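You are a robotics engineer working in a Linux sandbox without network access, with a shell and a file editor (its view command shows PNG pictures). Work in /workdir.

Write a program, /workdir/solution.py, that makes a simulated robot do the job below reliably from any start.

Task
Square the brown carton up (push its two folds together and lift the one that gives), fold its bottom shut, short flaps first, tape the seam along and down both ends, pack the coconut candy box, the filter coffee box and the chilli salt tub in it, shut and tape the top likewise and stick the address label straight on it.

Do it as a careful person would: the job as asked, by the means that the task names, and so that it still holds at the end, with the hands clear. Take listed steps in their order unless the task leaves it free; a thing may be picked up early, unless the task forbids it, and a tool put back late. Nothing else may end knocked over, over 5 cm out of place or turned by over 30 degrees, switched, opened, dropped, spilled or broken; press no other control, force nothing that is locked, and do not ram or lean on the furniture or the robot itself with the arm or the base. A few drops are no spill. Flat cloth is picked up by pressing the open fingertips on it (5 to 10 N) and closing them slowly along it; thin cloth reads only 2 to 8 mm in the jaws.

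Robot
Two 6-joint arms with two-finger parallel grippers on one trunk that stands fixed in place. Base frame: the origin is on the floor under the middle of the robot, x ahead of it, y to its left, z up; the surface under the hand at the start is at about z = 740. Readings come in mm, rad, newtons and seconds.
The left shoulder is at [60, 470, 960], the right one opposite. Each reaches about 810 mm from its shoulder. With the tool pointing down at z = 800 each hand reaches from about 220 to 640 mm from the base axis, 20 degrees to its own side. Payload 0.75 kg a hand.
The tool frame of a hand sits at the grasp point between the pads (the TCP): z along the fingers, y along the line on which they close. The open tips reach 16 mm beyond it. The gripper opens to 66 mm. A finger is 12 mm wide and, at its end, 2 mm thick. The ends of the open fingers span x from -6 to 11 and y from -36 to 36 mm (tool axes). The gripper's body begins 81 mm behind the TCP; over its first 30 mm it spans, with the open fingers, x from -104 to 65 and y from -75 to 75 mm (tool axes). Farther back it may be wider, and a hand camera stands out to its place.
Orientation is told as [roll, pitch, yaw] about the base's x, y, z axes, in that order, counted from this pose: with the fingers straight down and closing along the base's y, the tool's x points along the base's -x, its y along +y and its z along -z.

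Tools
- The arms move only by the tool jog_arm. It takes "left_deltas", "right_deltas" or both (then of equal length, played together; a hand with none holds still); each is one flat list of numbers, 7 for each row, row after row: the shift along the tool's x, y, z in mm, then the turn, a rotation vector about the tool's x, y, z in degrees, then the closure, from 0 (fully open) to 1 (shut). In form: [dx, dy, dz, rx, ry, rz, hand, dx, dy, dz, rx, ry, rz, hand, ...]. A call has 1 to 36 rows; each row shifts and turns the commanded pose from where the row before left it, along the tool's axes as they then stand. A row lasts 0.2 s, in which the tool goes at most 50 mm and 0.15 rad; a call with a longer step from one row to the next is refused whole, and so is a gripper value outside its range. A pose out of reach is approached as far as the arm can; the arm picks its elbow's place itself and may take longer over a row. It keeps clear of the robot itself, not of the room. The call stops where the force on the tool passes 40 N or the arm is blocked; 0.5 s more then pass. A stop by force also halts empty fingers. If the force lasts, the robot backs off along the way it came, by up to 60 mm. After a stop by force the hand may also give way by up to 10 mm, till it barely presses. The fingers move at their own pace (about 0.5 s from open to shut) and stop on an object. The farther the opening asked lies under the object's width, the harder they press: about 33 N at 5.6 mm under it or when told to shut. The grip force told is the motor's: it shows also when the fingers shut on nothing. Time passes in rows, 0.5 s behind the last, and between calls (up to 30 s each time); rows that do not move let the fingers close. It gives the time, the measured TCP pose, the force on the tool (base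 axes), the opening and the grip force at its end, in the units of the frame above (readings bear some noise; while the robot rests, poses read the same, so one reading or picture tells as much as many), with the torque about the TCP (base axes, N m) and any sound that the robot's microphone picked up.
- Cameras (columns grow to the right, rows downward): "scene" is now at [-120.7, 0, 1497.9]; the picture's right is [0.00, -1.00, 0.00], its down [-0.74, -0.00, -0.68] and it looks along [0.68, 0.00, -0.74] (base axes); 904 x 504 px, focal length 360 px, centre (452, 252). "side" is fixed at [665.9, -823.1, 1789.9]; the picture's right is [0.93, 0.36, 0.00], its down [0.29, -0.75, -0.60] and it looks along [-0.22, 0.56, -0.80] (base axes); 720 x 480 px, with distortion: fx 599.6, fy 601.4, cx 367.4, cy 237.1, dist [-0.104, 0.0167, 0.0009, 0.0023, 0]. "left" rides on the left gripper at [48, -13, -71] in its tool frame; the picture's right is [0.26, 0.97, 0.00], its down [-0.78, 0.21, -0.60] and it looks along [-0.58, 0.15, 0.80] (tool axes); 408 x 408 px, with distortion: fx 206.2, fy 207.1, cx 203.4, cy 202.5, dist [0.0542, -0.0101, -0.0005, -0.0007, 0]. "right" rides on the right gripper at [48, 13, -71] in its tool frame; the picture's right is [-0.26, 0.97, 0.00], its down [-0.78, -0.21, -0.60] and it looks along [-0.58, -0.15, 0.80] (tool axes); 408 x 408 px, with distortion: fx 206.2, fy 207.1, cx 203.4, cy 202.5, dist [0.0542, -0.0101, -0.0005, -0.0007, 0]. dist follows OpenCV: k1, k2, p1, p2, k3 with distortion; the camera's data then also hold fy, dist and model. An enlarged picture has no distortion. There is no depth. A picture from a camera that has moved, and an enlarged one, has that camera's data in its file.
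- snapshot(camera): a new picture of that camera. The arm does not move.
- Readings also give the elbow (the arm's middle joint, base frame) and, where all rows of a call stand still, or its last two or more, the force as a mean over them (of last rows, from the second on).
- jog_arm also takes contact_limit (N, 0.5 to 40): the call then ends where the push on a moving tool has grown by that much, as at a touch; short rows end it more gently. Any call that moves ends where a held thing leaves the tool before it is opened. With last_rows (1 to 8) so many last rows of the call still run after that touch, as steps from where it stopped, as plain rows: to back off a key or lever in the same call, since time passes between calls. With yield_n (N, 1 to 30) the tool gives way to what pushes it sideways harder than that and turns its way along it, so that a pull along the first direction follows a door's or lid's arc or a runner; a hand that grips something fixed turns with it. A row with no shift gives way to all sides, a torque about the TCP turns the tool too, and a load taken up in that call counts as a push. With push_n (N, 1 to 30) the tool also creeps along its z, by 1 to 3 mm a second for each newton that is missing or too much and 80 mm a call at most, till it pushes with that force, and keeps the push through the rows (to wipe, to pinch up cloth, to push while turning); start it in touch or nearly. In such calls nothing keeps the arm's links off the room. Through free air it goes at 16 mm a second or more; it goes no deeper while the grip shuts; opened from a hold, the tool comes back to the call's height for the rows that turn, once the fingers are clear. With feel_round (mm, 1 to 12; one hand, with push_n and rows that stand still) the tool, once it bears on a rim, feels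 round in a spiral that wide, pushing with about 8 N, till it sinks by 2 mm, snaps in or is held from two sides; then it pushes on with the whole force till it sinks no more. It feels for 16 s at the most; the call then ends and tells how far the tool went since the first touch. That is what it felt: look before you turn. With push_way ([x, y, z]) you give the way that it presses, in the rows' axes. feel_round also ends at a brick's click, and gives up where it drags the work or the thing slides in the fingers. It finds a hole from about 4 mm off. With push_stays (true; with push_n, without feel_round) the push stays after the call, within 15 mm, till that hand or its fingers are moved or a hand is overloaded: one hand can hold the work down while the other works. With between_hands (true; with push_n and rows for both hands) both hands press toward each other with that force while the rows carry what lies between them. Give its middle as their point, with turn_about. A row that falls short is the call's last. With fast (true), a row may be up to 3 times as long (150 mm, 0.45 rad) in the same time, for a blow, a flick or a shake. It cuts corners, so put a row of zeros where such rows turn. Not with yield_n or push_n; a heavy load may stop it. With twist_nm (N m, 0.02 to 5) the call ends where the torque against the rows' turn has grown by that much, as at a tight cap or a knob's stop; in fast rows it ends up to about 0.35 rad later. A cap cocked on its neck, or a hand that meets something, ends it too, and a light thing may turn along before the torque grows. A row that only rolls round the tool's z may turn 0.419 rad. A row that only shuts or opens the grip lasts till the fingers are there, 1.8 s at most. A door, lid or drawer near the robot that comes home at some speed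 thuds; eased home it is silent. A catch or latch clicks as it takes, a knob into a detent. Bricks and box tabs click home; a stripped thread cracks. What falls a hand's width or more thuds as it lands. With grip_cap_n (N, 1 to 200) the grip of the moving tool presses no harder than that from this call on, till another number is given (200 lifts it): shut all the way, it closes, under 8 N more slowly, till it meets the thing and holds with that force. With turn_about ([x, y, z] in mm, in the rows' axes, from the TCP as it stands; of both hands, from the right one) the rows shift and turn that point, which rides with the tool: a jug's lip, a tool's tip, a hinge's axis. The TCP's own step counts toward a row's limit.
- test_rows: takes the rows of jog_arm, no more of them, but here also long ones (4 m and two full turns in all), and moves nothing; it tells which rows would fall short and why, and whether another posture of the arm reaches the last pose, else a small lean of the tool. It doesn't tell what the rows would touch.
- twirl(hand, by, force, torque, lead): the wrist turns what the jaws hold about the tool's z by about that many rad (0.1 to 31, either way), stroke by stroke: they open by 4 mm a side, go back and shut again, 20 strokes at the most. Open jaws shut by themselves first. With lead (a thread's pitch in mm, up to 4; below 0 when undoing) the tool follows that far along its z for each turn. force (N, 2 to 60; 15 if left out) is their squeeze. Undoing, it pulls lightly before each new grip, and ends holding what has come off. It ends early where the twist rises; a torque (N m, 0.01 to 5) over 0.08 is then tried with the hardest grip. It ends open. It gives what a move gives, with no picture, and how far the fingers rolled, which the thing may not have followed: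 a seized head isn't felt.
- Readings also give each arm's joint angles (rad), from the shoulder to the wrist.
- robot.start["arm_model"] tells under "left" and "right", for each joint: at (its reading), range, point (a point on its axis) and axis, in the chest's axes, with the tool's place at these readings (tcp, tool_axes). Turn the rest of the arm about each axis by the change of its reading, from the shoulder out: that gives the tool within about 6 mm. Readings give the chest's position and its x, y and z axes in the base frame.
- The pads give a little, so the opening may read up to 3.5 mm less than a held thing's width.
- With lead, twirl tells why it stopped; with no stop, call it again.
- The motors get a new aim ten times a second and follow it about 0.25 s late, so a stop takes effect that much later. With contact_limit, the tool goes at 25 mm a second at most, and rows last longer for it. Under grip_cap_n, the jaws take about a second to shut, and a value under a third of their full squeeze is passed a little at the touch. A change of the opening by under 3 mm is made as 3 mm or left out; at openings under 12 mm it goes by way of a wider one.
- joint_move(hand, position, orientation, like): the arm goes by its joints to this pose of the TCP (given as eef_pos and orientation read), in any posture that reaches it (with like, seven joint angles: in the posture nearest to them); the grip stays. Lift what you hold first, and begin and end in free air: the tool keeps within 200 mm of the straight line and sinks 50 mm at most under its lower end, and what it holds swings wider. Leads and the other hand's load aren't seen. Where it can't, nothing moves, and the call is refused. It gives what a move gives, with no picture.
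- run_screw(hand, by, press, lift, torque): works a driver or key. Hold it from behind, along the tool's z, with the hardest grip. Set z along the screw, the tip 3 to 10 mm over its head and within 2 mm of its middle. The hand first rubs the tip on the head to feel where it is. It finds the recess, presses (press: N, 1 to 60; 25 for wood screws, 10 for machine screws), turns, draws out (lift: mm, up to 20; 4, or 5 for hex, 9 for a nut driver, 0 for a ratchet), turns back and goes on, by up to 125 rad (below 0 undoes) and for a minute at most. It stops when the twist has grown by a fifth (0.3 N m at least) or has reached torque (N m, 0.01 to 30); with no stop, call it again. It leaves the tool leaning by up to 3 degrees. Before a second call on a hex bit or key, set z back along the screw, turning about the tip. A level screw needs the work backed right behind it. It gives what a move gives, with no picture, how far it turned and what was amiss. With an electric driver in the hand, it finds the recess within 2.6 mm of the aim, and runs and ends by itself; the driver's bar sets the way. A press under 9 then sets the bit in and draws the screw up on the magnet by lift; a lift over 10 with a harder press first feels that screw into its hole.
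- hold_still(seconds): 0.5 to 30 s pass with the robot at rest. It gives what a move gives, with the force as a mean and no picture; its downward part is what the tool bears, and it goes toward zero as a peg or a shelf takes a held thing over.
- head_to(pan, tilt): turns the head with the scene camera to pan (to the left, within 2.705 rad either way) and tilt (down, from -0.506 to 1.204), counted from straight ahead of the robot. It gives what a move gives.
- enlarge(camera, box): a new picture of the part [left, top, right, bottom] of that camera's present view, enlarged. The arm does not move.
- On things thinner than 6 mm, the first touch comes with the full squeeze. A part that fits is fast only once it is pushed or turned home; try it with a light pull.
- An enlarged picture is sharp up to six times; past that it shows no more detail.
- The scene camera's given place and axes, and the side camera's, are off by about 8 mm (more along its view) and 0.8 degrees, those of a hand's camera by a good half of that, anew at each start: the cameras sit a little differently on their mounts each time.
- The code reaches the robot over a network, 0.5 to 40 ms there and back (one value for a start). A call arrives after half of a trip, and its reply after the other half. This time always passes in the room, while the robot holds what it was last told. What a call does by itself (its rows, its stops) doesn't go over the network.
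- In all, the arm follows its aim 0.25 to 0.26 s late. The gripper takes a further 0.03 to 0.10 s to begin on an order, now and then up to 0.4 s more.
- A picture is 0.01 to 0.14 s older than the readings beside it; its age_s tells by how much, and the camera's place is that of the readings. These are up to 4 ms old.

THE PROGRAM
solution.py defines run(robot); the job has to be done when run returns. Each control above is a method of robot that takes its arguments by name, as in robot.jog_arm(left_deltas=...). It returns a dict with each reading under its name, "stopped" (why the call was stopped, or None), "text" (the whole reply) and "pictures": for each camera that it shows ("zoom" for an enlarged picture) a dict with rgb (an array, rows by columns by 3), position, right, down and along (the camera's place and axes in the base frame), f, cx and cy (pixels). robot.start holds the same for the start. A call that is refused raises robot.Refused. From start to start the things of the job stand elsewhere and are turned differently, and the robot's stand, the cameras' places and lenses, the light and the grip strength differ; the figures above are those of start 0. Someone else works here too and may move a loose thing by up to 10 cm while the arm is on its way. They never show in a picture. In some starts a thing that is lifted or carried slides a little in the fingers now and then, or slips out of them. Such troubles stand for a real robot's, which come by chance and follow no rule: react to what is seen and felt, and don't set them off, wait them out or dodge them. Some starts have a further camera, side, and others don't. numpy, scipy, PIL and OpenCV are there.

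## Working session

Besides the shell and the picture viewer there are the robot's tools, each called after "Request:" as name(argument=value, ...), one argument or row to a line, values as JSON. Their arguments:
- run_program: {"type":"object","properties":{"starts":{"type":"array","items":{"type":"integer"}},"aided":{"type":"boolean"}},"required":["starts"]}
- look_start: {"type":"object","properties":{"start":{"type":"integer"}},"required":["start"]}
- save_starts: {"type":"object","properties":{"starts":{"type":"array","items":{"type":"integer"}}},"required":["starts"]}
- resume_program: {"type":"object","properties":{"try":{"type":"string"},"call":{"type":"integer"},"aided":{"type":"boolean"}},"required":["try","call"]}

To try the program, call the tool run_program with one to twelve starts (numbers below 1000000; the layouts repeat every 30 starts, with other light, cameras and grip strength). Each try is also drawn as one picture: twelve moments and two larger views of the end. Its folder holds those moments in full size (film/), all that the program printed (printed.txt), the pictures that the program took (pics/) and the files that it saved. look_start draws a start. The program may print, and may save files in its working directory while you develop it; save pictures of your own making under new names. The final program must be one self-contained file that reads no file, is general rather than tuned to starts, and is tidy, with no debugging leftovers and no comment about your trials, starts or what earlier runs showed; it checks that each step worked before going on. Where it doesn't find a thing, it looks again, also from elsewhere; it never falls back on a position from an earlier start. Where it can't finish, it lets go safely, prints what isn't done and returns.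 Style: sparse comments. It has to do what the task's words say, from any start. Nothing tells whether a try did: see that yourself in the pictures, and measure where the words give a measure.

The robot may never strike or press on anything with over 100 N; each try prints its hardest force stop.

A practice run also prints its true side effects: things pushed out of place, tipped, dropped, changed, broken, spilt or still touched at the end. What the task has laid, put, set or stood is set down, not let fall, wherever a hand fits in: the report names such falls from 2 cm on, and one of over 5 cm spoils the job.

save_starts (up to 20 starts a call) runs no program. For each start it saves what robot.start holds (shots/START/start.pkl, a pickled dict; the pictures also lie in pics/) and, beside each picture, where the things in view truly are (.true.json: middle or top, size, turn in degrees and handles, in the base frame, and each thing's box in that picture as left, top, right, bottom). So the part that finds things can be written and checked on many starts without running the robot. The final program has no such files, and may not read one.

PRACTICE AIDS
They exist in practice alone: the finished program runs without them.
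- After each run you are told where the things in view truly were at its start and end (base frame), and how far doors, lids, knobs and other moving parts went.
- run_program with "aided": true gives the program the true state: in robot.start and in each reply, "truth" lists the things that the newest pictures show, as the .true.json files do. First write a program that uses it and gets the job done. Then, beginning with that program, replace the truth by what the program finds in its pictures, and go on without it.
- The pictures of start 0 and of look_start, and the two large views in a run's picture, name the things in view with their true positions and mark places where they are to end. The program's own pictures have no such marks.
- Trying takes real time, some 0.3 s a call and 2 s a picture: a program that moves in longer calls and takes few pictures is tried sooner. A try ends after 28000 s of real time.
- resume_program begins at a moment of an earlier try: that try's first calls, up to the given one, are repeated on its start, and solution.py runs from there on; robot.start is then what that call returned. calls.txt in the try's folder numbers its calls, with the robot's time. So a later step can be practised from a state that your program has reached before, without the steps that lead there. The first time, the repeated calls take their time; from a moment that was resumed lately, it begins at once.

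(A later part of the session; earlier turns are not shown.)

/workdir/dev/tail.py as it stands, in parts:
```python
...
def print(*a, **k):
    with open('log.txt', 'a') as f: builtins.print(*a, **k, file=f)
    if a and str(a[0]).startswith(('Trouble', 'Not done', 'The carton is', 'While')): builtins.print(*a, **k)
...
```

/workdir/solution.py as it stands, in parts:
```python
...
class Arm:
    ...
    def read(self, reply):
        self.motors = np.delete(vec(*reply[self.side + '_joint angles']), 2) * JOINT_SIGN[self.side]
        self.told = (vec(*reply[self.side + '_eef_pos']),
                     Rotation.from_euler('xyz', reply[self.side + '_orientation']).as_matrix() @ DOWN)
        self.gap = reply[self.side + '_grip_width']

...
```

```bash
cd /workdir && cat src/d_start.py src/e_erect.py | grep -v '# DEV$'
```

```text
# ---------------------------------------------------------------- finding the bearings

HEAD = -.06, .87
SHOWING = [(0, .4, 2.8, -.8, -1.5, -.8), (.1, -.2, 2.4, -1.7, -1.3, -.1), (-.1, .5, 1.9, -1.9, -1.5, -.2),
           (.7, .8, 1.3, -1.9, -1.2, .2), (1, .9, 1.1, -1.3, -1, -.1), (1, .7, 1.6, -.7, -.8, .2),
           (1, .9, .8, 1.2, 1, -1.8), (.4, .1, 1.8, .6, 1.6, -1.8)]
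EXPECTED_ERROR = np.r_[6, 6, 9, .01, .01, .01, np.tile(np.r_[vec(1.4, .6, .6, 3.5, .9, 3.5) * DEG, 3, 3, 3], 2)]
RESTING = vec(0, 1.2, 0)


def assume(rig, x):
    rig.camera_error, rig.left.zero, rig.left.mount, rig.right.zero, rig.right.mount = np.split(
        x * EXPECTED_ERROR, (6, 12, 15, 21))


def adjust(job):
    """Solve for the camera's mounting and the arms' errors, from the fingertips seen and the table touched."""
    rig = job.rig

    def misses(x):
        assume(rig, x)
        out = []
        for side, motors, gap, picture, finger, pixel in job.sightings:
            arm, sight = getattr(rig, side), Sight(picture, rig.camera_error)
            way = arm.way_at(motors + arm.zero)
            out += list((sight.project(way.P + way.R[:, 1] * finger * gap / 2) - pixel) / sight.scale(way.P))
        for side, motors in job.touches:
            arm = getattr(rig, side)
            way = arm.way_at(motors + arm.zero)
            out += [way.P[2] - 3 * abs(way.R[2, 0]) - TABLE] * 3
        return np.r_[out, x * .7]

    plans = [arm.plan - arm.zero for arm in rig.arms]
    for loss in ('soft_l1', 'cauchy'):
        job.errors = least_squares(misses, job.errors, loss=loss, f_scale=3, max_nfev=12).x
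    spread = np.median(np.abs(misses(job.errors)[:-len(job.errors)]))
    for arm, plan in zip(rig.arms, plans):
        arm.plan = plan + arm.zero
        arm.goal = arm.way_at(arm.plan)
    rig.wide.correct(rig.camera_error)
    return spread


def calibrate(job):
    """Show the fingertips to the scene camera in several postures."""
    rig = job.rig
    rig.park()
    rig.face(*HEAD)
    rig.table_colour = find_table_colour(rig.wide.rgb)
    shots = []
    for arm in rig.arms:
        poses = np.array(SHOWING) * JOINT_SIGN[arm.side]
        arm.jump(np.r_[PARKED, poses[0, 3:]])
        for q in poses:
            arm.jump(q)
            shots.append((arm, arm.motors, arm.gap, rig.look(arm.now.P, 280)))
        arm.park()
        arm.jump(np.r_[PARKED, RESTING])
    for reach in (70, 20, 6):
        job.sightings = []
        for arm, motors, gap, sight in shots:
            sight.correct(rig.camera_error)
            job.sightings += [(arm.side, motors, gap, dict(sight.picture, rgb=None), *tip)
                              for tip in sight.fingertips(arm.way_at(motors + arm.zero).opened(gap), reach)]
        spread = adjust(job) if job.sightings else 9
    if spread > 2 or min(sum(s[0] == arm.side for s in job.sightings) for arm in rig.arms) < 7:
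        raise Failed('the fingertips are not seen clearly')


def touch_table(job):
    """Lower both hands until they rest on the table, and correct the arms' heights by that."""
    rig = job.rig
    heights = {arm: [arm.now.P[2]] for arm in rig.arms}
    for _ in range(14):
        rig.play({arm: [arm.goal.moved(-Z * 2.5)] for arm in heights})
        for arm, zs in list(heights.items()):
            zs.append(arm.now.P[2])
            if len(zs) > 3 and zs[-4] - zs[-1] < 2.2:
                job.touches += [(arm.side, arm.motors)] * bool(zs[-1] < TABLE + 8.5)
                del heights[arm]
        if not heights:
            return adjust(job)
    raise Failed('the table is not felt')


def search(rig, find, near=None, height=260):
    """Look for a thing about the place where it should be, then everywhere, then with the arms and the head moved."""
    if near is not None:
        try:
            return find(rig.look(near, height))
        except Failed:
            pass
    try:
        return find(rig.look(vec(430, -80, TABLE), 760))
    except Failed:
        pass
    for pan in (.3, -.4):
        rig.face(pan, HEAD[1])
        try:
            return find(rig.look(vec(430, 700 * pan, TABLE), 760))
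        except Failed as failure:
            reason = failure
        finally:
            rig.face(*HEAD)
    raise reason


class Job:
    """What is known of the things, and how often the present step has been tried."""

    def __init__(self, rig):
        self.rig, self.left, self.right = rig, rig.left, rig.right
        self.edge = self.work = self.lying = self.box = self.label = None
        self.gun = self.gun_home = self.gun_left = self.carried = None
        self.goods, self.packed, self.sightings, self.touches = {}, [], [], []
        self.errors = np.zeros(len(EXPECTED_ERROR))
        self.folded, self.taped, self.tries = False, False, 0


def obstacles(job, but=None):
    """Blocks to keep clear of: goods, the label and its feeder, the tape gun and the standing carton."""
    gun, label = job.gun_home, job.label
    blocks = [(pose, vec(*good[2:5]) / 2) for good, pose in job.goods.items() if good != but]
    blocks += [(label, vec(58, 39, 4)), (Pose(label.at(26, 0, -35), label.R), vec(61, 62, 38)),
               (Pose(gun.at(0, -25, 0), gun.R), vec(155, 22, 18))]
    blocks += [(Pose(gun.at(*HUB), Rz(a)), vec(54, 22, 26)) for a in (0, 45, 90, 135)]
    return blocks + [(job.box, vec(88, 118, 135))] * bool(job.box)


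def see_flat(job):
    x, y, yaw = search(job.rig, find_flat)
    job.lying = vec(x, y, yaw, 2, 0)
    return Pose(vec(x, y, TABLE), Rz(yaw))


def see_label(job):
    near = job.label and job.label.P
    job.label = search(job.rig, lambda sight: find_label(sight, LABEL_HEIGHT, lambda p: p[1] > -50), near)
    return job.label


def see_goods(job):
    """Look for the goods that are not packed yet."""
    carton = job.box.place(carton_shape(90, STRAIGHT, SHUT)) if job.box else lying_shape(*job.lying)
    ignored = [*carton, job.gun_home.place(np.vstack([GUN_HANDLE, GUN_ROLL]))]
    known = {good.name: pose.P for good, pose in job.goods.items()}
    job.goods = dict(search(job.rig, lambda sight: find_good(sight, good, ignored), known.get(good.name))
                     for good in GOODS if all(good.name != other.name for other in job.packed))


def survey(job):
    rig = job.rig
    calibrate(job)
    job.edge = search(rig, find_table_edge)
    job.work = vec(np.clip(job.edge + 90, 365, 410), WORK_Y, TABLE)
    job.gun_home = job.gun_left = search(rig, find_gun)
    see_flat(job)
    see_label(job)
    see_goods(job)


# ---------------------------------------------------------------- squaring the carton up

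CRACKED, SQUARE = 10, 80


def see_lying(job, corners, free=(0, 1, 2, 3)):
    guess = [np.r_[job.lying[:3], corner, 0] for corner in corners]
    job.lying = find_lying(job.rig.look(vec(job.lying[0], job.lying[1] - 40, TABLE + 60), 420), guess, list(free))
    return Pose(vec(*job.lying[:2], TABLE), Rz(job.lying[2])), job.lying[3]


def at_folds(flat, force, angle, lean, radius=164):
    """The left fingertips at the left fold, the right ones at the right fold when its wall has risen by that angle."""
    anchor, P = flat.at(0, 113, 0), flat.at(0, -110 - radius * cos(angle), 1 + radius * sin(angle))
    return (Way(anchor, flat.R @ frame(vec(0, -sin(24), -cos(24)), -X), 0, flat.R @ vec(0, -force, -6)),
            Way(P, flat.R @ aimed(90, 90 - lean), 0, unit(anchor - P) * force))


def beside_folds(flat, by, z):
    return [Way(w.P + flat.R @ vec(0, by * s, z), w.R, 0) for w, s in zip(at_folds(flat, 0, 0, 28), (1, -1))]


def roomiest_place(job):
    def worth(P):
        flat = Pose(P, np.eye(3))
        outline = flat.place(cuboid(range(-131, 132, 26), (113, -274), (5,)))
        leaning = flat.place(cuboid(range(-131, 132, 26), (113,), (0,)))
        hands = *beside_folds(flat, 12, 0), chock(flat, 0, 12), chock(flat, 91), chock(flat, 91, 30, 1), *at_ends(Pose(P + Z * 127, flat.R), 130, 5, -90)
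        room = clearance(np.vstack([outline, *[leaning + (Y + Z) * d for d in (30, 60, 80)], *map(hand_points, hands)]), obstacles(job))
        return min(room, 20) - abs(P[1] + 130) / 20 - abs(P[0] - job.work[0] - 10) / 10

    xs = np.arange(max(335, job.edge + 80), 425, 10)
    return max((vec(x, y, TABLE) for x in xs for y in range(-220, -59, 5)), key=worth)


def make_room(job):
    """Slide the flat carton, under two fingertips, to where both folds can be got at."""
    rig, goal = job.rig, roomiest_place(job)

    def presses(pose, heights=(TABLE + 16,) * 2, force=ZERO):
        dip = np.interp(pose.P[1], (-200, -80), (52, 78))
        return (Way(pose.at(0, 80, heights[0] - TABLE), pose.R @ aimed(-60, dip), 0, force),
                Way(pose.at(0, -225, heights[1] - TABLE), pose.R @ aimed(45, 88), 0, force))

    for attempt in range(4):
        flat = see_flat(job)
        if norm(flat.P - goal) < 12 + 6 * attempt and abs(flat.yaw) < 4 + 2 * attempt:
            return
        stations = [Pose(flat.P + (goal - flat.P) * u, Rz(flat.yaw * (1 - u))) for u in np.linspace(0, 1, 5)]
        drag = unit(goal - flat.P) * 2.5
        rig.enter([raised(presses(flat), 95)] + [presses(station) for station in stations])
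        rig.both(raised(presses(flat), 30))
        if norm(see_flat(job).P - flat.P) < 15:
            rig.both(presses(flat), presses(flat, force=-Z * 9), step=12)
            rig.settle(*rig.arms)
            heights = [arm.goal.P[2] for arm in rig.arms]
            rig.both(*[presses(station, heights, drag - Z * 9) for station in stations], step=12, turn=.05, hold=1)
            rig.both(raised(presses(stations[-1]), 10), step=15)
        rig.withdraw()
    raise Failed('the flat carton did not slide')


def crack(job):
    """Push the two folds together and lift the right one until the walls have parted."""
    rig, left = job.rig, job.left
    flat = see_flat(job)

    def pairs(*stages):
        return [at_folds(flat, *stage) for stage in stages]

    rig.enter([beside_folds(flat, 14, 130), beside_folds(flat, 14, 0), *pairs((0, 12, 4), (0, 66, 15))])
    rig.both(beside_folds(flat, 14, 45))
    if norm(see_flat(job).P - flat.P) > 8:
        raise Failed('the carton has been moved')
    rig.both(beside_folds(flat, 14, 12), step=15)
    if not job.touches:
        touch_table(job)
        rig.both([Way(arm.now.P + Z * 3) for arm in rig.arms])
        flat = see_flat(job)
    rig.both(beside_folds(flat, 12, 2.5), beside_folds(flat, -2, 2), *pairs((10, 0, 28)), step=4)
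    rig.both(*pairs((10, 12, 28)), step=10)
    for sweep in range(6):
        rig.both(*pairs(*[(16 + 2 * sweep, 12, lean) for lean in np.linspace(30, 4, 16)[::1 - sweep % 2 * 2]]), turn=.05)
        if left.now.P[1] < left.goal.P[1] - 18:
            break
        if see_lying(job, (2, 8, 15), range(5))[1] > 8:
            rig.both(*pairs((12, 25, 15), (8, 40, 15), (6, 55, 15), (5, 66, 15)), step=15, hold=8)
            rig.both(*pairs((5, 55, 15), (4, 40, 15), (3, 28, 15), (0, 24, 15, 185)), step=15)
            job.right.shift(flat.R @ vec(0, -20, 30))
            if see_lying(job, (2, 20, 35, 50))[1] < CRACKED:
                raise Failed('the carton fell flat again')
            return
    rig.both(*pairs((5, 0, 28)), beside_folds(flat, 14, 10), step=10)
    raise Failed('the folds did not give')


def notch(wall, angle, beyond=0, push=0, down=0):
    """The right hand astride the raised fold, pushing it towards the left fold and down.

    The fingers open as the corner does, for their tips would not slide on it.
    """
    fold = wall.at(0, -113 - (160 + beyond) * cos(angle), 6 + (160 + beyond) * sin(angle))
    slope = max(angle, 58)
    upper, lower = wall.R @ Y * 42, wall.R @ vec(0, cos(slope), -sin(slope)) * 22
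    R = frame(np.cross(upper - lower, wall.R @ X), wall.R @ -X)
    return Way(fold + (upper + lower) / 2, R, norm(upper - lower), unit(wall.at(0, HALF_LENGTH, 0) - fold) * push - Z * down)


def chock(wall, angle, away=0, up=0, push=0):
    """The left fingertips behind the left fold, leaning out of the way of its wall."""
    z = np.interp(angle, (62, 91), (1.5, 12))
    return Way(wall.at(0, 117 + away, z + up), wall.R @ aimed(-90, min(70, 147 - angle)) @ Rz(180), 40,
               wall.R @ vec(0, 1, .6 * (angle < 65)) * -push)


def square(job):
    """Raise the wall well past upright and keep it there a while, so that it springs back to square."""
    rig, left, right = job.rig, job.left, job.right
    rig.withdraw()
    wall, corner = see_lying(job, (job.lying[3],))
    first = notch(wall, corner, 4)
    near = chock(wall, corner, 12, 14), first.moved(wall.R @ vec(0, -30, 15))
    rise = [(chock(wall, angle, push=push), notch(wall, angle, 0, push, down)) for angle, push, down in (
        (30, 10, 0), (42, 8, 0), (52, 6, 0), (62, 5, 1), (72, 5, 2), (82, 5, 2), (91, 5, 3), (91, 5, 14)) if angle > corner]
    upright = chock(wall, 91, 30, 1), notch(wall, 100, 0, 2, 15)
    over = [notch(wall, angle, 0, 1, down) for angle, down in ((112, 12), (124, 9), (136, 7))]
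    back = [notch(wall, *stage).opened(62) for stage in ((122, 6), (110, 11), (95, 20), (85, 35), (75, 70))]
    rig.enter([raised(near, 80)] + rise + [upright])
    if norm(see_lying(job, (corner,))[0].P - wall.P) > 8:
        raise Failed('the carton has been moved')
    rig.both(near)
    rig.both((chock(wall, corner, 10, 2), first), (chock(wall, corner, push=3), first), step=7)
    rig.both(*rise, step=12)
    rig.both(upright, step=12)
    left.go(chock(wall, 91, 45, 40), chock(wall, 91, 110, 110), step=20)
    left.park()
    right.go(over[0], step=12)
    if see_lying(job, (40, 70, 90, 112))[1] > 100:
        right.go(*over[1:], step=12)
        rig.wait(8)
        right.go(*back[:2], step=15)
    right.go(*back[2:], step=15)
    if see_lying(job, (25, 45, 75, 90, 105))[1] < SQUARE:
        raise Failed('the carton is not square')


def square_up(job):
    if not job.tries or see_lying(job, (2, 20, 45, 70, 95))[1] < CRACKED:
        make_room(job)
        crack(job)
    if job.lying[3] < SQUARE:
        square(job)


# ---------------------------------------------------------------- standing and turning the carton

INVERTED, UPRIGHT = TABLE + LONG_HINGE + FLAP, TABLE + LONG_HINGE + BOARD


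def see_box(job, upper, corner=90):
    """Where the standing carton is; job.box holds the guess, `upper` the folds of its upper flaps."""
    z = job.box.P[2]
    lower = STRAIGHT if z == INVERTED else SHUT

    def shape(x, y, yaw, angle=corner):
        return Pose(vec(x, y, z), Rz(yaw)).place(carton_shape(angle, upper, lower))

    def find(sight):
        count = 3 if corner else 4
        starts = [(*job.box.P[:2] + d, job.box.yaw, 90)[:count] for d in ((0, 0), (40, 0), (-40, 0), (0, 40), (0, -40))]
        x, quality = sight.fit([(shape, ['card'], ['table'])], starts, (8, 8, 4, 4)[:count], doubt=vec(40, 40, 5, 9)[:count])
        if quality < .88 or sight.explained(shape(*x), 'card') < .8:
            raise Failed('the standing carton is not seen')
        return x

    x = search(job.rig, find, job.box.P + Z * 20, 440)
    job.box = Pose(vec(*x[:2], z), Rz(x[2]))
    return job.box


def unmoved(job, upper):
    before = job.box
    box = see_box(job, upper)
    if norm(box.P - before.P) > 12 or abs(box.yaw - before.yaw) > 6:
        raise Failed('the carton has been moved')
    job.box = before


def at_ends(pose, reach, dip, roll, gap=58):
    """Both hands before the end walls; roll turns them about the carton's length."""
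    return tuple(Way(pose.at(0, s * reach, 0), pose.R @ Ry(roll) @ aimed(-90 * s, dip), gap) for s in (1, -1))


def squeezing(pair, force):
    towards = unit(pair[1].P - pair[0].P) * force
    return pair[0].pushing(towards), pair[1].pushing(-towards)


def set_back(job, upper):
    """Slide the standing carton to the work place, between both hands."""
    rig, box = job.rig, job.box
    dip, z = (5, INVERTED) if box.P[2] == INVERTED else (30, UPRIGHT + 8)

    def held(u, reach=112, up=0, lead=ZERO):
        P = box.P + (job.work - box.P) * u + lead
        return at_ends(Pose(vec(*P[:2], z + up), Rz(box.yaw * (1 - u))), reach, dip, 0)

    carry = [held(0), held(0, up=8), held(.5, up=8), held(1, up=8)]
    rig.withdraw()
    rig.enter([held(0, 170, 80), held(0, 135)] + carry + [held(1, 170, 70)])
    unmoved(job, upper)
    rig.both(held(0, 135, 5))
    rig.both(held(0), *[squeezing(pair, 14) for pair in carry], step=10, turn=.06)
    job.box, lead = Pose(vec(*job.work[:2], box.P[2]), np.eye(3)), ZERO
    for _ in range(4):
        miss = (job.work - see_box(job, upper).P) * vec(1, 1, 0)
        if norm(miss) < 7 or norm(lead + miss) > 60:
            break
        lead = lead + miss * .7
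        rig.both(squeezing(held(1, 112, 8, lead), 14), step=6)
    rig.both(squeezing(held(1, up=-3), 14), held(1, up=-3), held(1, 128, -2), step=10)
    rig.both(held(1, 170, 70))
    rig.park()


def centred(job, upper):
    """Where the standing carton is, after setting it back if it was off the work place."""
    box, leeway = see_box(job, upper), .6 if job.tries else 1
    if norm(box.P[:2] - job.work[:2]) < 20 * leeway and abs(box.yaw) < 8 * leeway:
        return box
    set_back(job, upper)
    return see_box(job, upper)


def stand(job):
    """Squeeze the end walls and roll the carton on to its top flaps."""
    rig = job.rig
    wall, corner = see_lying(job, (job.lying[3],))
    start = wall.at(0, -127 * cos(corner), 127)
    end = vec(job.work[0] + 44, job.work[1], INVERTED)

    def held(u, reach=112, up=0, skew=5):
        return at_ends(Pose(start + (end - start) * u + Z * up, Rz(wall.yaw * (1 - u))), reach, skew, 90 * u - 90)

    carry = [held(0, up=60)] + [held(u, up=90) for u in np.linspace(0, 1, 7)[1:]]
    rig.withdraw()
    rig.enter([held(0, 170, 110, 18), held(0, 140)] + carry + [held(1, 170, 40)])
    if norm(see_lying(job, (corner,))[0].P - wall.P) > 10:
        raise Failed('the carton has been moved')
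    rig.both(held(0, 145, 20), held(0, 130))
    rig.both(held(0), squeezing(held(0), 16), step=10, hold=1)
    rig.both(*[squeezing(pair, 16) for pair in carry], step=20, turn=.1)
    rig.both(squeezing(held(1, up=-6), 16), step=10, hold=1)
    rig.both(held(1, up=-6), held(1, 125, -6), step=8)
    rig.both(held(1, 190, 60))
    job.box = Pose(vec(*job.work[:2], INVERTED), np.eye(3))
    see_box(job, STRAIGHT, None)
```

```bash
cd /workdir && cat src/f_close.py | grep -v '# DEV$'; python3 - <<'EOF'
import ast,re,collections
src=open('/workdir/solution.py').read()
t=ast.parse(src)
names=collections.Counter(re.findall(r'[A-Za-z_]\w*',src))
defs=set()
for n in ast.walk(t):
    if isinstance(n,(ast.FunctionDef,ast.ClassDef)): defs.add(n.name)
for n in t.body:
    if isinstance(n,ast.Assign):
        for x in ast.walk(n):
            if isinstance(x,ast.Name) and isinstance(x.ctx,ast.Store): defs.add(x.id)
print('unused',[d for d in defs if names[d]<2])
for f in ast.walk(t):
    if isinstance(f,ast.FunctionDef):
        st={x.id for x in ast.walk(f) if isinstance(x,ast.Name) and isinstance(x.ctx,ast.Store)}|{a.arg for a in f.args.args}
        ld={x.id for x in ast.walk(f) if isinstance(x,ast.Name) and isinstance(x.ctx,ast.Load)}
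        u=st-ld-{'_','self'}
        if u: print(f.name,u)
print(max(map(len,src.splitlines())), sum(len(l)>130 for l in src.splitlines()))
print([l for l in src.splitlines() if 'print(' in l])
EOF
```

```text
# ---------------------------------------------------------------- folding the flaps

LID = LONG_HINGE + BOARD
SHORT_DOWN, CREASED, LONG_DOWN = (0, 55, 0, 55), (0, 55, 0, 90), (70, 90, 70, 90)


def on_flap(box, out, angle, radius, aside=ZERO):
    """A point on the outside of the upper flap whose wall faces `out`."""
    hinge = out * vec(HALF_WIDTH, HALF_LENGTH, 0) + Z * (LONG_HINGE if out[0] else SHORT_HINGE)
    return box.at(*hinge + (Z * cos(angle) - out * sin(angle)) * radius + (out * cos(angle) + Z * sin(angle)) * BOARD + aside)


def fold_short_flaps(job):
    rig, box = job.rig, job.box

    def pair(angle, radius, force=0):
        dip = 20 + max(0, angle - 20) / 4
        return tuple(Way(on_flap(box, Y * s, angle, radius), box.R @ aimed(-90 * s, dip), 60,
                         box.R @ vec(0, s * cos(angle), sin(angle)) * -force) for s in (1, -1))

    fold = [pair(0, 62), pair(20, 62, 3), pair(40, 62, 3), pair(60, 50, 3), pair(80, 50, 3), pair(100, 50, 3)]
    rig.enter([pair(-45, 95), pair(-15, 65)] + fold)
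    unmoved(job, STRAIGHT)
    rig.both(pair(-15, 65))
    rig.both(*fold, step=12)
    rig.wait(3)
    short = max(arm.now.P[2] - arm.goal.P[2] for arm in rig.arms)
    rig.both(pair(70, 50), pair(30, 62), pair(-20, 80), step=20)
    if short > 12:
        raise Failed('the short flaps did not go down')


def crease(job):
    """Pinch the right short flap against its wall, so that it stays level by itself."""
    right, box = job.right, job.box

    def way(lean, depth, inside, gap=OPEN):
        return Way(box.at(0, inside - HALF_LENGTH - 1, SHORT_HINGE - depth), box.R @ frame(vec(0, sin(lean), -cos(lean)), -X), gap)

    down = [way(5, -95, 25), way(5, -45, 25), way(5, 0, 22), way(15, 20, 20), way(20, 32, 16, 60)]
    right.enter(down)
    unmoved(job, SHORT_DOWN)
    right.go(*down[1:], step=14)
    right.go(way(20, 32, 12, 40), way(20, 32, 12, 18), hold=3)
    job.rig.wait(5)
    pinched = right.gap
    right.go(way(20, 32, 16), hold=2)
    right.go(*down[-2::-1], step=20)
    if pinched > 28:
        raise Failed('the short flap did not crease')


def holding_flaps(box, height=0):
    return Way(box.at(0, 78, LID + height), box.R @ aimed(-90, 30), OPEN)


def fold_long_flaps(job):
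    """The left hand, astride the near flap, keeps the left short flap level until the far flap lies on it."""
    rig, left, right, box = job.rig, job.left, job.right, job.box

    def astride(y, z, gap=56):
        return Way(box.at(-68, y, SHORT_HINGE + z), box.R @ aimed(-90, 25), gap)

    def far(angle, radius, force=0):
        return Way(on_flap(box, X, angle, radius, Y * 20), box.R @ aimed(110, 46), 0,
                   box.R @ vec(cos(angle), 0, sin(angle)) * -force)

    def near(angle, radius, force=0):
        return Way(on_flap(box, -X, angle, radius, Y * 78 + X * OPEN / 2), box.R @ aimed(-90, 30), OPEN,
                   box.R @ vec(-cos(angle), 0, sin(angle)) * -force)

    fold = [(0, 66, 0), (15, 66, 5), (40, 62, 5), (65, 54, 5), (90, 47, 8)]
    right.enter([far(-20, 110), far(-20, 72)] + [far(*f) for f in fold])
    unmoved(job, CREASED)
    pin = astride(76, 0, 40)
    left.go(astride(150, 70), astride(80, 62))
    left.go(astride(76, 0), pin, pin.pushing(-Z * 12), step=12, hold=1)
    right.go(far(-20, 72))
    rig.both(*[(pin.pushing(box.R @ X * force * cos(angle) - Z * 12), far(angle, radius, force))
               for angle, radius, force in fold], step=12, hold=1)
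    if right.now.P[2] - right.goal.P[2] > 12:
        right.go(far(40, 66), far(-5, 75), far(-20, 110), step=15)
        left.go(pin, astride(76, 30, 44), astride(78, 66, 44), astride(150, 70), step=15)
        raise Failed('the far long flap did not go down')
    left.go(pin, astride(76, 30, 44), astride(78, 66, 44), step=15)
    job.folded = True
    rig.both(*[(near(angle, radius, force), far(*fold[-1]).pushing(box.R @ X * -force * cos(angle) - Z * 10))
               for angle, radius, force in fold], step=12, hold=1)
    left.go(holding_flaps(box).pushing(-Z * 14))
    right.go(far(*fold[-1][:2]), far(60, 70), far(60, 70).moved(vec(0, -140, 50)))


def hold_flaps(job):
    """Press both long flaps down from above, unless the left hand is on them already."""
    left = job.left
    if left.parked:
        box = centred(job, LONG_DOWN)
        left.enter([holding_flaps(box, 80).moved(Y * 100), holding_flaps(box, 70), holding_flaps(box)])
        left.go(holding_flaps(box, 70))
        left.go(holding_flaps(box), holding_flaps(box).pushing(-Z * 14), step=10, hold=1)
    if left.now.P[2] - left.goal.P[2] > 10:
        raise Failed('the long flaps do not lie flat')


def shut(job):
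    if not job.folded:
        centred(job, STRAIGHT)
        fold_short_flaps(job)
        see_box(job, SHORT_DOWN)
        crease(job)
        see_box(job, CREASED)
        fold_long_flaps(job)
    hold_flaps(job)
unused ['run']
find_label {'area'}
153 11
['def footprint(good, pose):', '        if not options or clearance(footprint(good, there), blocks) < 22 or not packing_grasp(job, good, there):', '        rooms = [clearance(footprint(good, pose) + shift * u, blocks) for u in (.25, .5, .75, 1)]', "            print('While letting go:', failure)", "            print(f'Trouble {name}: {failure}.')", "            print('Not done:', ', '.join(name for name, _, _ in STEPS[done:]) + '.')", "    print('The carton is packed, taped and labelled.')"]
```

View /workdir/runs/097_start169/film.png

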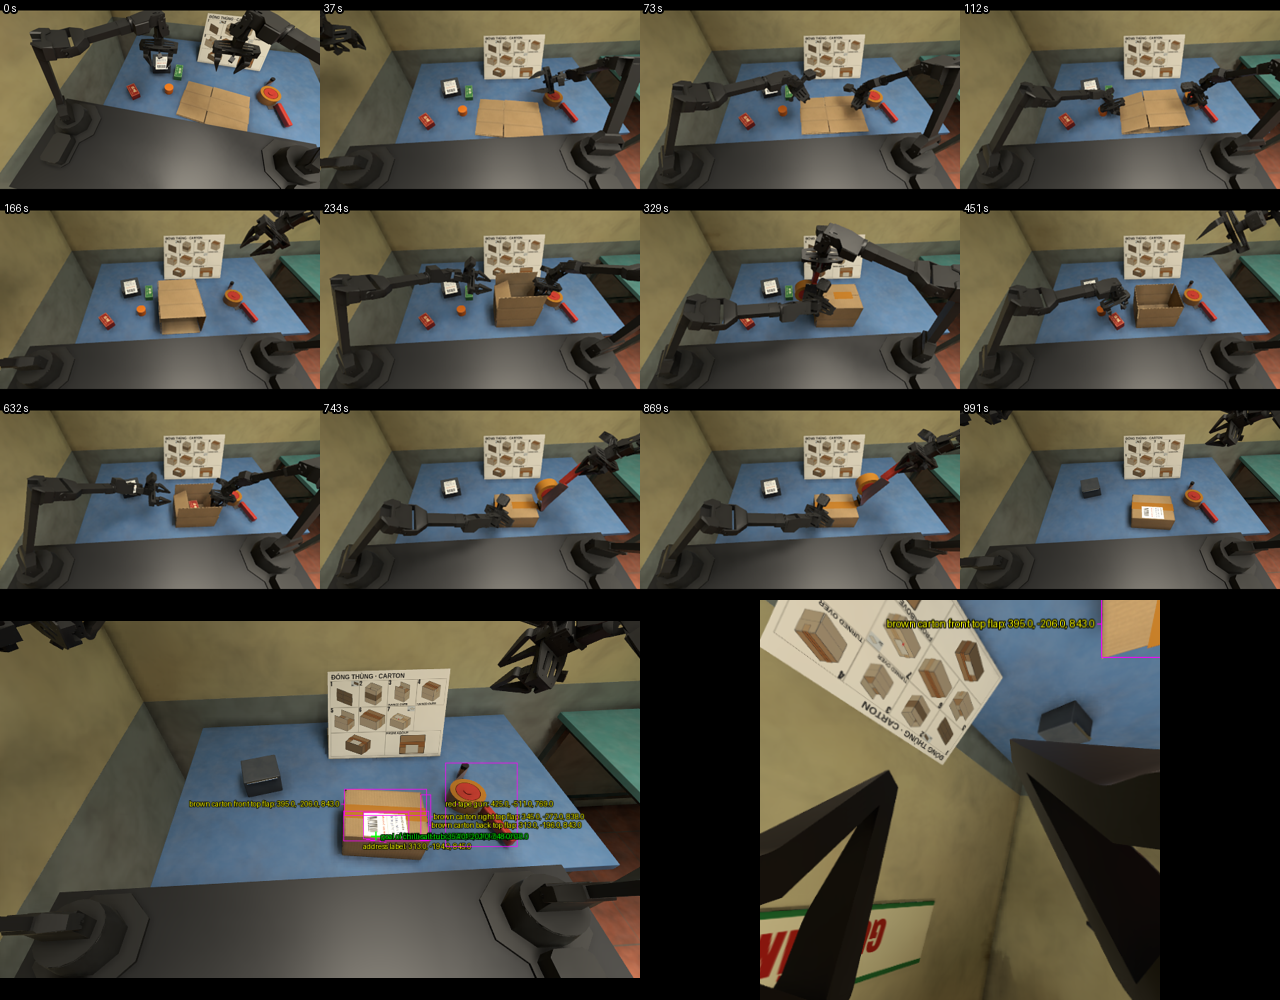

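```bash
cd /workdir && awk 'length>130 {print FILENAME": "FNR": "$0}' src/*.py | grep -v '# DEV$'; cat dev/sub.py; cat dev/tail.py
```

```text
src/b_robot.py: 72:         return max(1, math.ceil(max(shift / step, norm(rotvec(start.R.T @ end.R)) / turn, norm(end.F - start.F) / min(4, .4 * step))))
src/c_vision.py: 29:                        cuboid((-113, 60), (-22, 22), (-117,)), cuboid((60,), (0,), (-75,)), cuboid((-35, 35), (-35, 35), (-140, -200))])
src/c_vision.py: 192:         return float(mask[np.isin(patches, patches[mask]) & (patches > 0)].sum()) / max(np.isin(patches, patches[mask & (patches > 0)]).sum(), 1)
src/c_vision.py: 206:         weights = [cv2.warpAffine(self.weight(*colours), np.c_[np.eye(2), -corner] * zoom, size).ravel() for _, *colours in layers]
src/c_vision.py: 252:             scores.append(np.max([cv2.matchTemplate(dark, finger / finger.sum() - halo / halo.sum(), cv2.TM_CCORR) for dark in darks], 0))
src/c_vision.py: 330:     layers = [layer(GUN_HANDLE, ['red'], ['table']), layer(GUN_ROLL, ['card', 'red'], ['table']), layer(GUN_DISC, ['red'], ['card'])]
src/e_erect.py: 31:         hands = *beside_folds(flat, 12, 0), chock(flat, 0, 12), chock(flat, 91), chock(flat, 91, 30, 1), *at_ends(Pose(P + Z * 127, flat.R), 130, 5, -90)
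src/e_erect.py: 32:         room = clearance(np.vstack([outline, *[leaning + (Y + Z) * d for d in (30, 60, 80)], *map(hand_points, hands)]), obstacles(job))
src/f_close.py: 41:         return Way(box.at(0, inside - HALF_LENGTH - 1, SHORT_HINGE - depth), box.R @ frame(vec(0, sin(lean), -cos(lean)), -X), gap)
src/g_tape.py: 111:         return Way(P + Rz(yaw) @ vec(ahead, 0, up) - nearer, Rz(heading(out) + turn) @ Ry(lean if upturned else -lean) @ DOWN, gap)
src/h_pack.py: 48:         if job.right.best_posture([grasp.on(pose, 90), grasp.on(pose)] + into_carton(job, grasp, pose) + [looking_in(job, good)])[0] > .08:
def sub(fn,a,b):
    s=open(fn).read(); assert s.count(a)==1,(fn,s.count(a),a); open(fn,'w').write(s.replace(a,b))
def between(fn,a,b,new):
    s=open(fn).read(); i=s.index(a); j=s.index(b,i+1) if b else len(s); open(fn,'w').write(s[:i]+new+s[j:])


# ================================================================ DEV
import pickle, glob, time, traceback
from PIL import Image
np.set_printoptions(linewidth=200, formatter={'float': lambda v: f'{v:.4g}' if abs(v) > .005 else '0'})
TRUTH = {}
LAST = 99
TRIES = 5
_call = Rig.call
def _counted(self, tool, **k):
    self.n = getattr(self, 'n', 0) + 1
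    r = _call(self, tool, **k)
    self.t = r.get('time', getattr(self, 't', 0))
    for t in r.get('truth') or []: TRUTH[t['name'].replace('brown carton ', '')] = t
    if r.get('stopped'): print('STOP', self.n, r['stopped'][:130])
    if 'as far as the arm can' in r.get('text', ''): print('SHORT', self.n, r['text'].split('as far as the arm can')[1][:100])
    for l in r.get('text', '').split('\n'):
        if 'heard' in l.lower(): self.heard = getattr(self, 'heard', []) + [l[7:70]]
    for h in SHOULDER:
        if h + '_wrist_force' in r: getattr(self, h).F = vec(*r[h + '_wrist_force'])
    return r
Rig.call = _counted
def truth(job):
    if 'truth' in job.rig.robot.start: job.rig.call('snapshot', camera='scene')
    return TRUTH
def truth_lying(job):
    T = truth(job)
    if 'brown carton' not in T: return ''
    c = T['brown carton']; return f"| true {c['centre']} {c['yaw'] + 90} tilt {c['tilt']} wall {T['left wall']['now']}"
def truth_box(job):
    T = truth(job)
    if not {'brown carton', 'left wall', 'right wall'} <= set(T): return ''
    c = T['brown carton']; P = (vec(*T['left wall']['centre']) + vec(*T['right wall']['centre'])) / 2
    f = lambda e: [round(T.get(f'{n} {e} flap', {'now': -99})['now']) for n in ('back', 'left', 'front', 'right')]
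    return f"| true {P.round()} {wrap(c['yaw'] + 90, 180)} tilt {c['tilt']} wall {T['left wall']['now']} bot {f('bottom')} top {f('top')}"
def lags(job):
    h = getattr(job.rig, 'heard', []); job.rig.heard = []
    return ' '.join(f"{a.side[0]} {(a.now.P - a.goal.P).round()} F{a.F.round()} w{a.gap:.0f}" for a in job.rig.arms) + (f' {h}' if h else '')
def compare(job):
    T = truth(job); out = []
    for n, p in [(g.name, p) for g, p in job.goods.items()] + [('red tape gun', job.gun_home), ('address label', job.label)]:
        if n in T: out.append(f"{n.split()[1]} {(p.P - T[n]['centre'])[:2].round(1)} {wrap(heading(p.R[:, 0]) - T[n]['yaw'], 90):.1f}")
    print('errors', *out, 'work', job.work)
def shot(job, name, P=None, size=420, side=True):
    P = vec(380, -220, 840) if P is None else P
    Image.fromarray(job.rig.look(P, size).rgb).save(name + 'c.png')
    c = SIDE.get('c')
    if c and side:
        s = Sight(dict(c, rgb=None), np.zeros(6)); u = s.project(P); h = vec(1.5, 1) * size * s.scale(P) / 2
        box = np.r_[np.maximum(u - h, 0), np.minimum(u + h, (720, 480))]
        Image.fromarray(job.rig.call('enlarge', camera='side', box=[int(v) for v in box])['pictures']['zoom']['rgb']).save(name + 'i.png')
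SIDE = {}
def plain(v):
    if isinstance(v, Pose): return ('@pose', v.P, v.R)
    if isinstance(v, Way): return ('@way', *v)
    if isinstance(v, Good): return ('@good', *v)
    if isinstance(v, Sight): return ('@sight', dict(v.picture, rgb=v.rgb[..., :0]))
    if isinstance(v, list): return [plain(x) for x in v]
    if isinstance(v, dict): return {plain(k): plain(x) for k, x in v.items()}
    return v
def unplain(v):
    if isinstance(v, tuple) and v and isinstance(v[0], str):
        if v[0] == '@pose': return Pose(*v[1:])
        if v[0] == '@way': return Way(*v[1:])
        if v[0] == '@good': return Good(*v[1:])
        if v[0] == '@sight': return Sight(v[1], np.zeros(6))
    if isinstance(v, list): return [unplain(x) for x in v]
    if isinstance(v, dict): return {unplain(k): unplain(x) for k, x in v.items()}
    return v
def objs(job): return job, job.rig, job.left, job.right
def mark(job, name):
    job.rig.wait(.5)
    st = [plain({k: v for k, v in o.__dict__.items() if k not in ('rig', 'robot', 'left', 'right', 'arms')}) for o in objs(job)]
    with open('state2.pkl', 'ab') as f: pickle.dump((job.rig.t, np.r_[job.left.motors, job.right.motors], st, TRUTH, SIDE), f)
    print('MARK', name, job.rig.n, 't', round(job.rig.t))
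def restore(job):
    import os
    t = job.rig.robot.start['time']; key = np.r_[job.left.motors, job.right.motors]; found = []
    for fn in sorted(glob.glob('../*_' + os.getcwd().split('_')[-1] + '/state2.pkl'), reverse=True)[:12]:
        with open(fn, 'rb') as f:
            while True:
                try: t1, k1, st, T, S = pickle.load(f)
                except EOFError: break
                found.append((abs(t1 - t) / (300 + t * 2) + np.abs(k1 - key).max(), fn, t1, st, T, S))
    d, fn, t1, st, T, S = min(found, key=lambda o: o[0])
    print('RESTORED', fn, round(d, 3), t1, t)
    if d > .12: raise SystemExit('NOT RESTORED')
    for o, d in zip(objs(job), st): o.__dict__.update({k: v for k, v in unplain(d).items() if k not in ('motors', 'told', 'gap', 'n')})
    job.packed = job.packed or []; TRUTH.update(T); SIDE.update(S); job.rig.wide.correct(job.rig.camera_error)
    job.rig.n = [s['n'] for s in st if 'n' in s][0]
def begin(job):
    robot = job.rig.robot; job.done = 0
    if robot.start['time'] > 0: restore(job)
    elif 'side' in robot.start['pictures']: SIDE['c'] = dict(robot.start['pictures']['side'], rgb=None)
def trouble(job, e):
    print('  FAILED call', job.rig.n, 't', round(job.rig.t), lags(job), truth_box(job), [f'{l.name}:{l.lineno}' for l in traceback.extract_tb(e.__traceback__)[2:5]]); shot(job, f'fail{job.rig.n}')
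import builtins
def print(*a, **k):
    with open('log.txt', 'a') as f: builtins.print(*a, **k, file=f)
    if a and str(a[0]).startswith(('Trouble', 'Not done', 'The carton is', 'While')): builtins.print(*a, **k)
IN_LINE_ = frame(-X, Z)
def truth_gun(job):
    T = truth(job)
    if 'red tape gun' not in T: return None
    g = T['red tape gun']; C = vec(*g['centre']); H = vec(*g['handles'][0]); R1 = job.right.now.R @ IN_LINE_ if C[2] > 800 else Rz(g['yaw'])
    def res(w):
        R = rot(w) @ R1; hx = math.hypot(R[0, 0], R[1, 0])
        return np.r_[(R @ vec(-93.2, -17, 0) - (H - C)) / .5, (math.acos(np.clip(R[2, 2], -1, 1)) / DEG - g['tilt']) / .4, hx * wrap(heading(R[:, 0]) - g['yaw']) / .4, w / .3]
    return Pose(C, rot(least_squares(res, np.ones(3) * .01).x) @ R1)
def gun_rel(job):
    G = truth_gun(job)
    if G is None: return ''
    w = job.right.now; p = w.P - w.R @ job.right.point
    return f'| true roller in tool {(w.R.T @ (G.at(140, -50, 0) - p)).round(1)} turn {(rotvec(w.R.T @ G.R @ IN_LINE_.T) / DEG).round(1)}'
def roller(job):
    G = truth_gun(job); T = TRUTH
    if G is None: return lags(job)
    c = T['brown carton']; R = Rz(wrap(c['yaw'] + 90, 180)); P = (vec(*T['left wall']['centre']) + vec(*T['right wall']['centre'])) / 2
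    h = getattr(job.rig, 'heard', []); job.rig.heard = []; M = R.T @ G.R
    return f"{(R.T @ (G.at(140, -50, 0) - P)).round()} psi {math.atan2(M[1, 0], -M[2, 0]) / DEG:.0f} tilt {M[0, 0] / DEG:.0f} F{job.right.F.round()} box {(P - job.box.P).round()} {h or ''}"
def truth_good(job, good, pose):
    T = truth(job)
    if good.name not in T: return ''
    g = T[good.name]
    return f"| good {(pose.R.T @ (vec(*g['centre']) - pose.P)).round()} yaw {wrap(g['yaw'] - pose.yaw, 180):.0f} tilt {g.get('tilt')}"
def truth_label(job, pose):
    g = truth(job).get('address label')
    return g and f"| label {(pose.R.T @ (vec(*g['centre']) - pose.P)).round()} yaw {wrap(g['yaw'] + 90 - pose.yaw, 180):.0f} tilt {g.get('tilt')}"
_arm_init = Arm.__init__
def _init(self, rig, side, reply):
    _arm_init(self, rig, side, reply if side in reply['pictures'] else dict(reply, pictures={side: {'rgb': np.random.randint(0, 255, (9, 9, 3))}}))
Arm.__init__ = _init
def trace(job, what):
    r = job.right; b = job.box
    print(what, 'aim', ((r.goal.P - b.P) @ b.R).round(), 'lag', ((r.now.P - r.goal.P) @ b.R).round(), f'w{r.gap:.0f}', 'true', roller(job))
```

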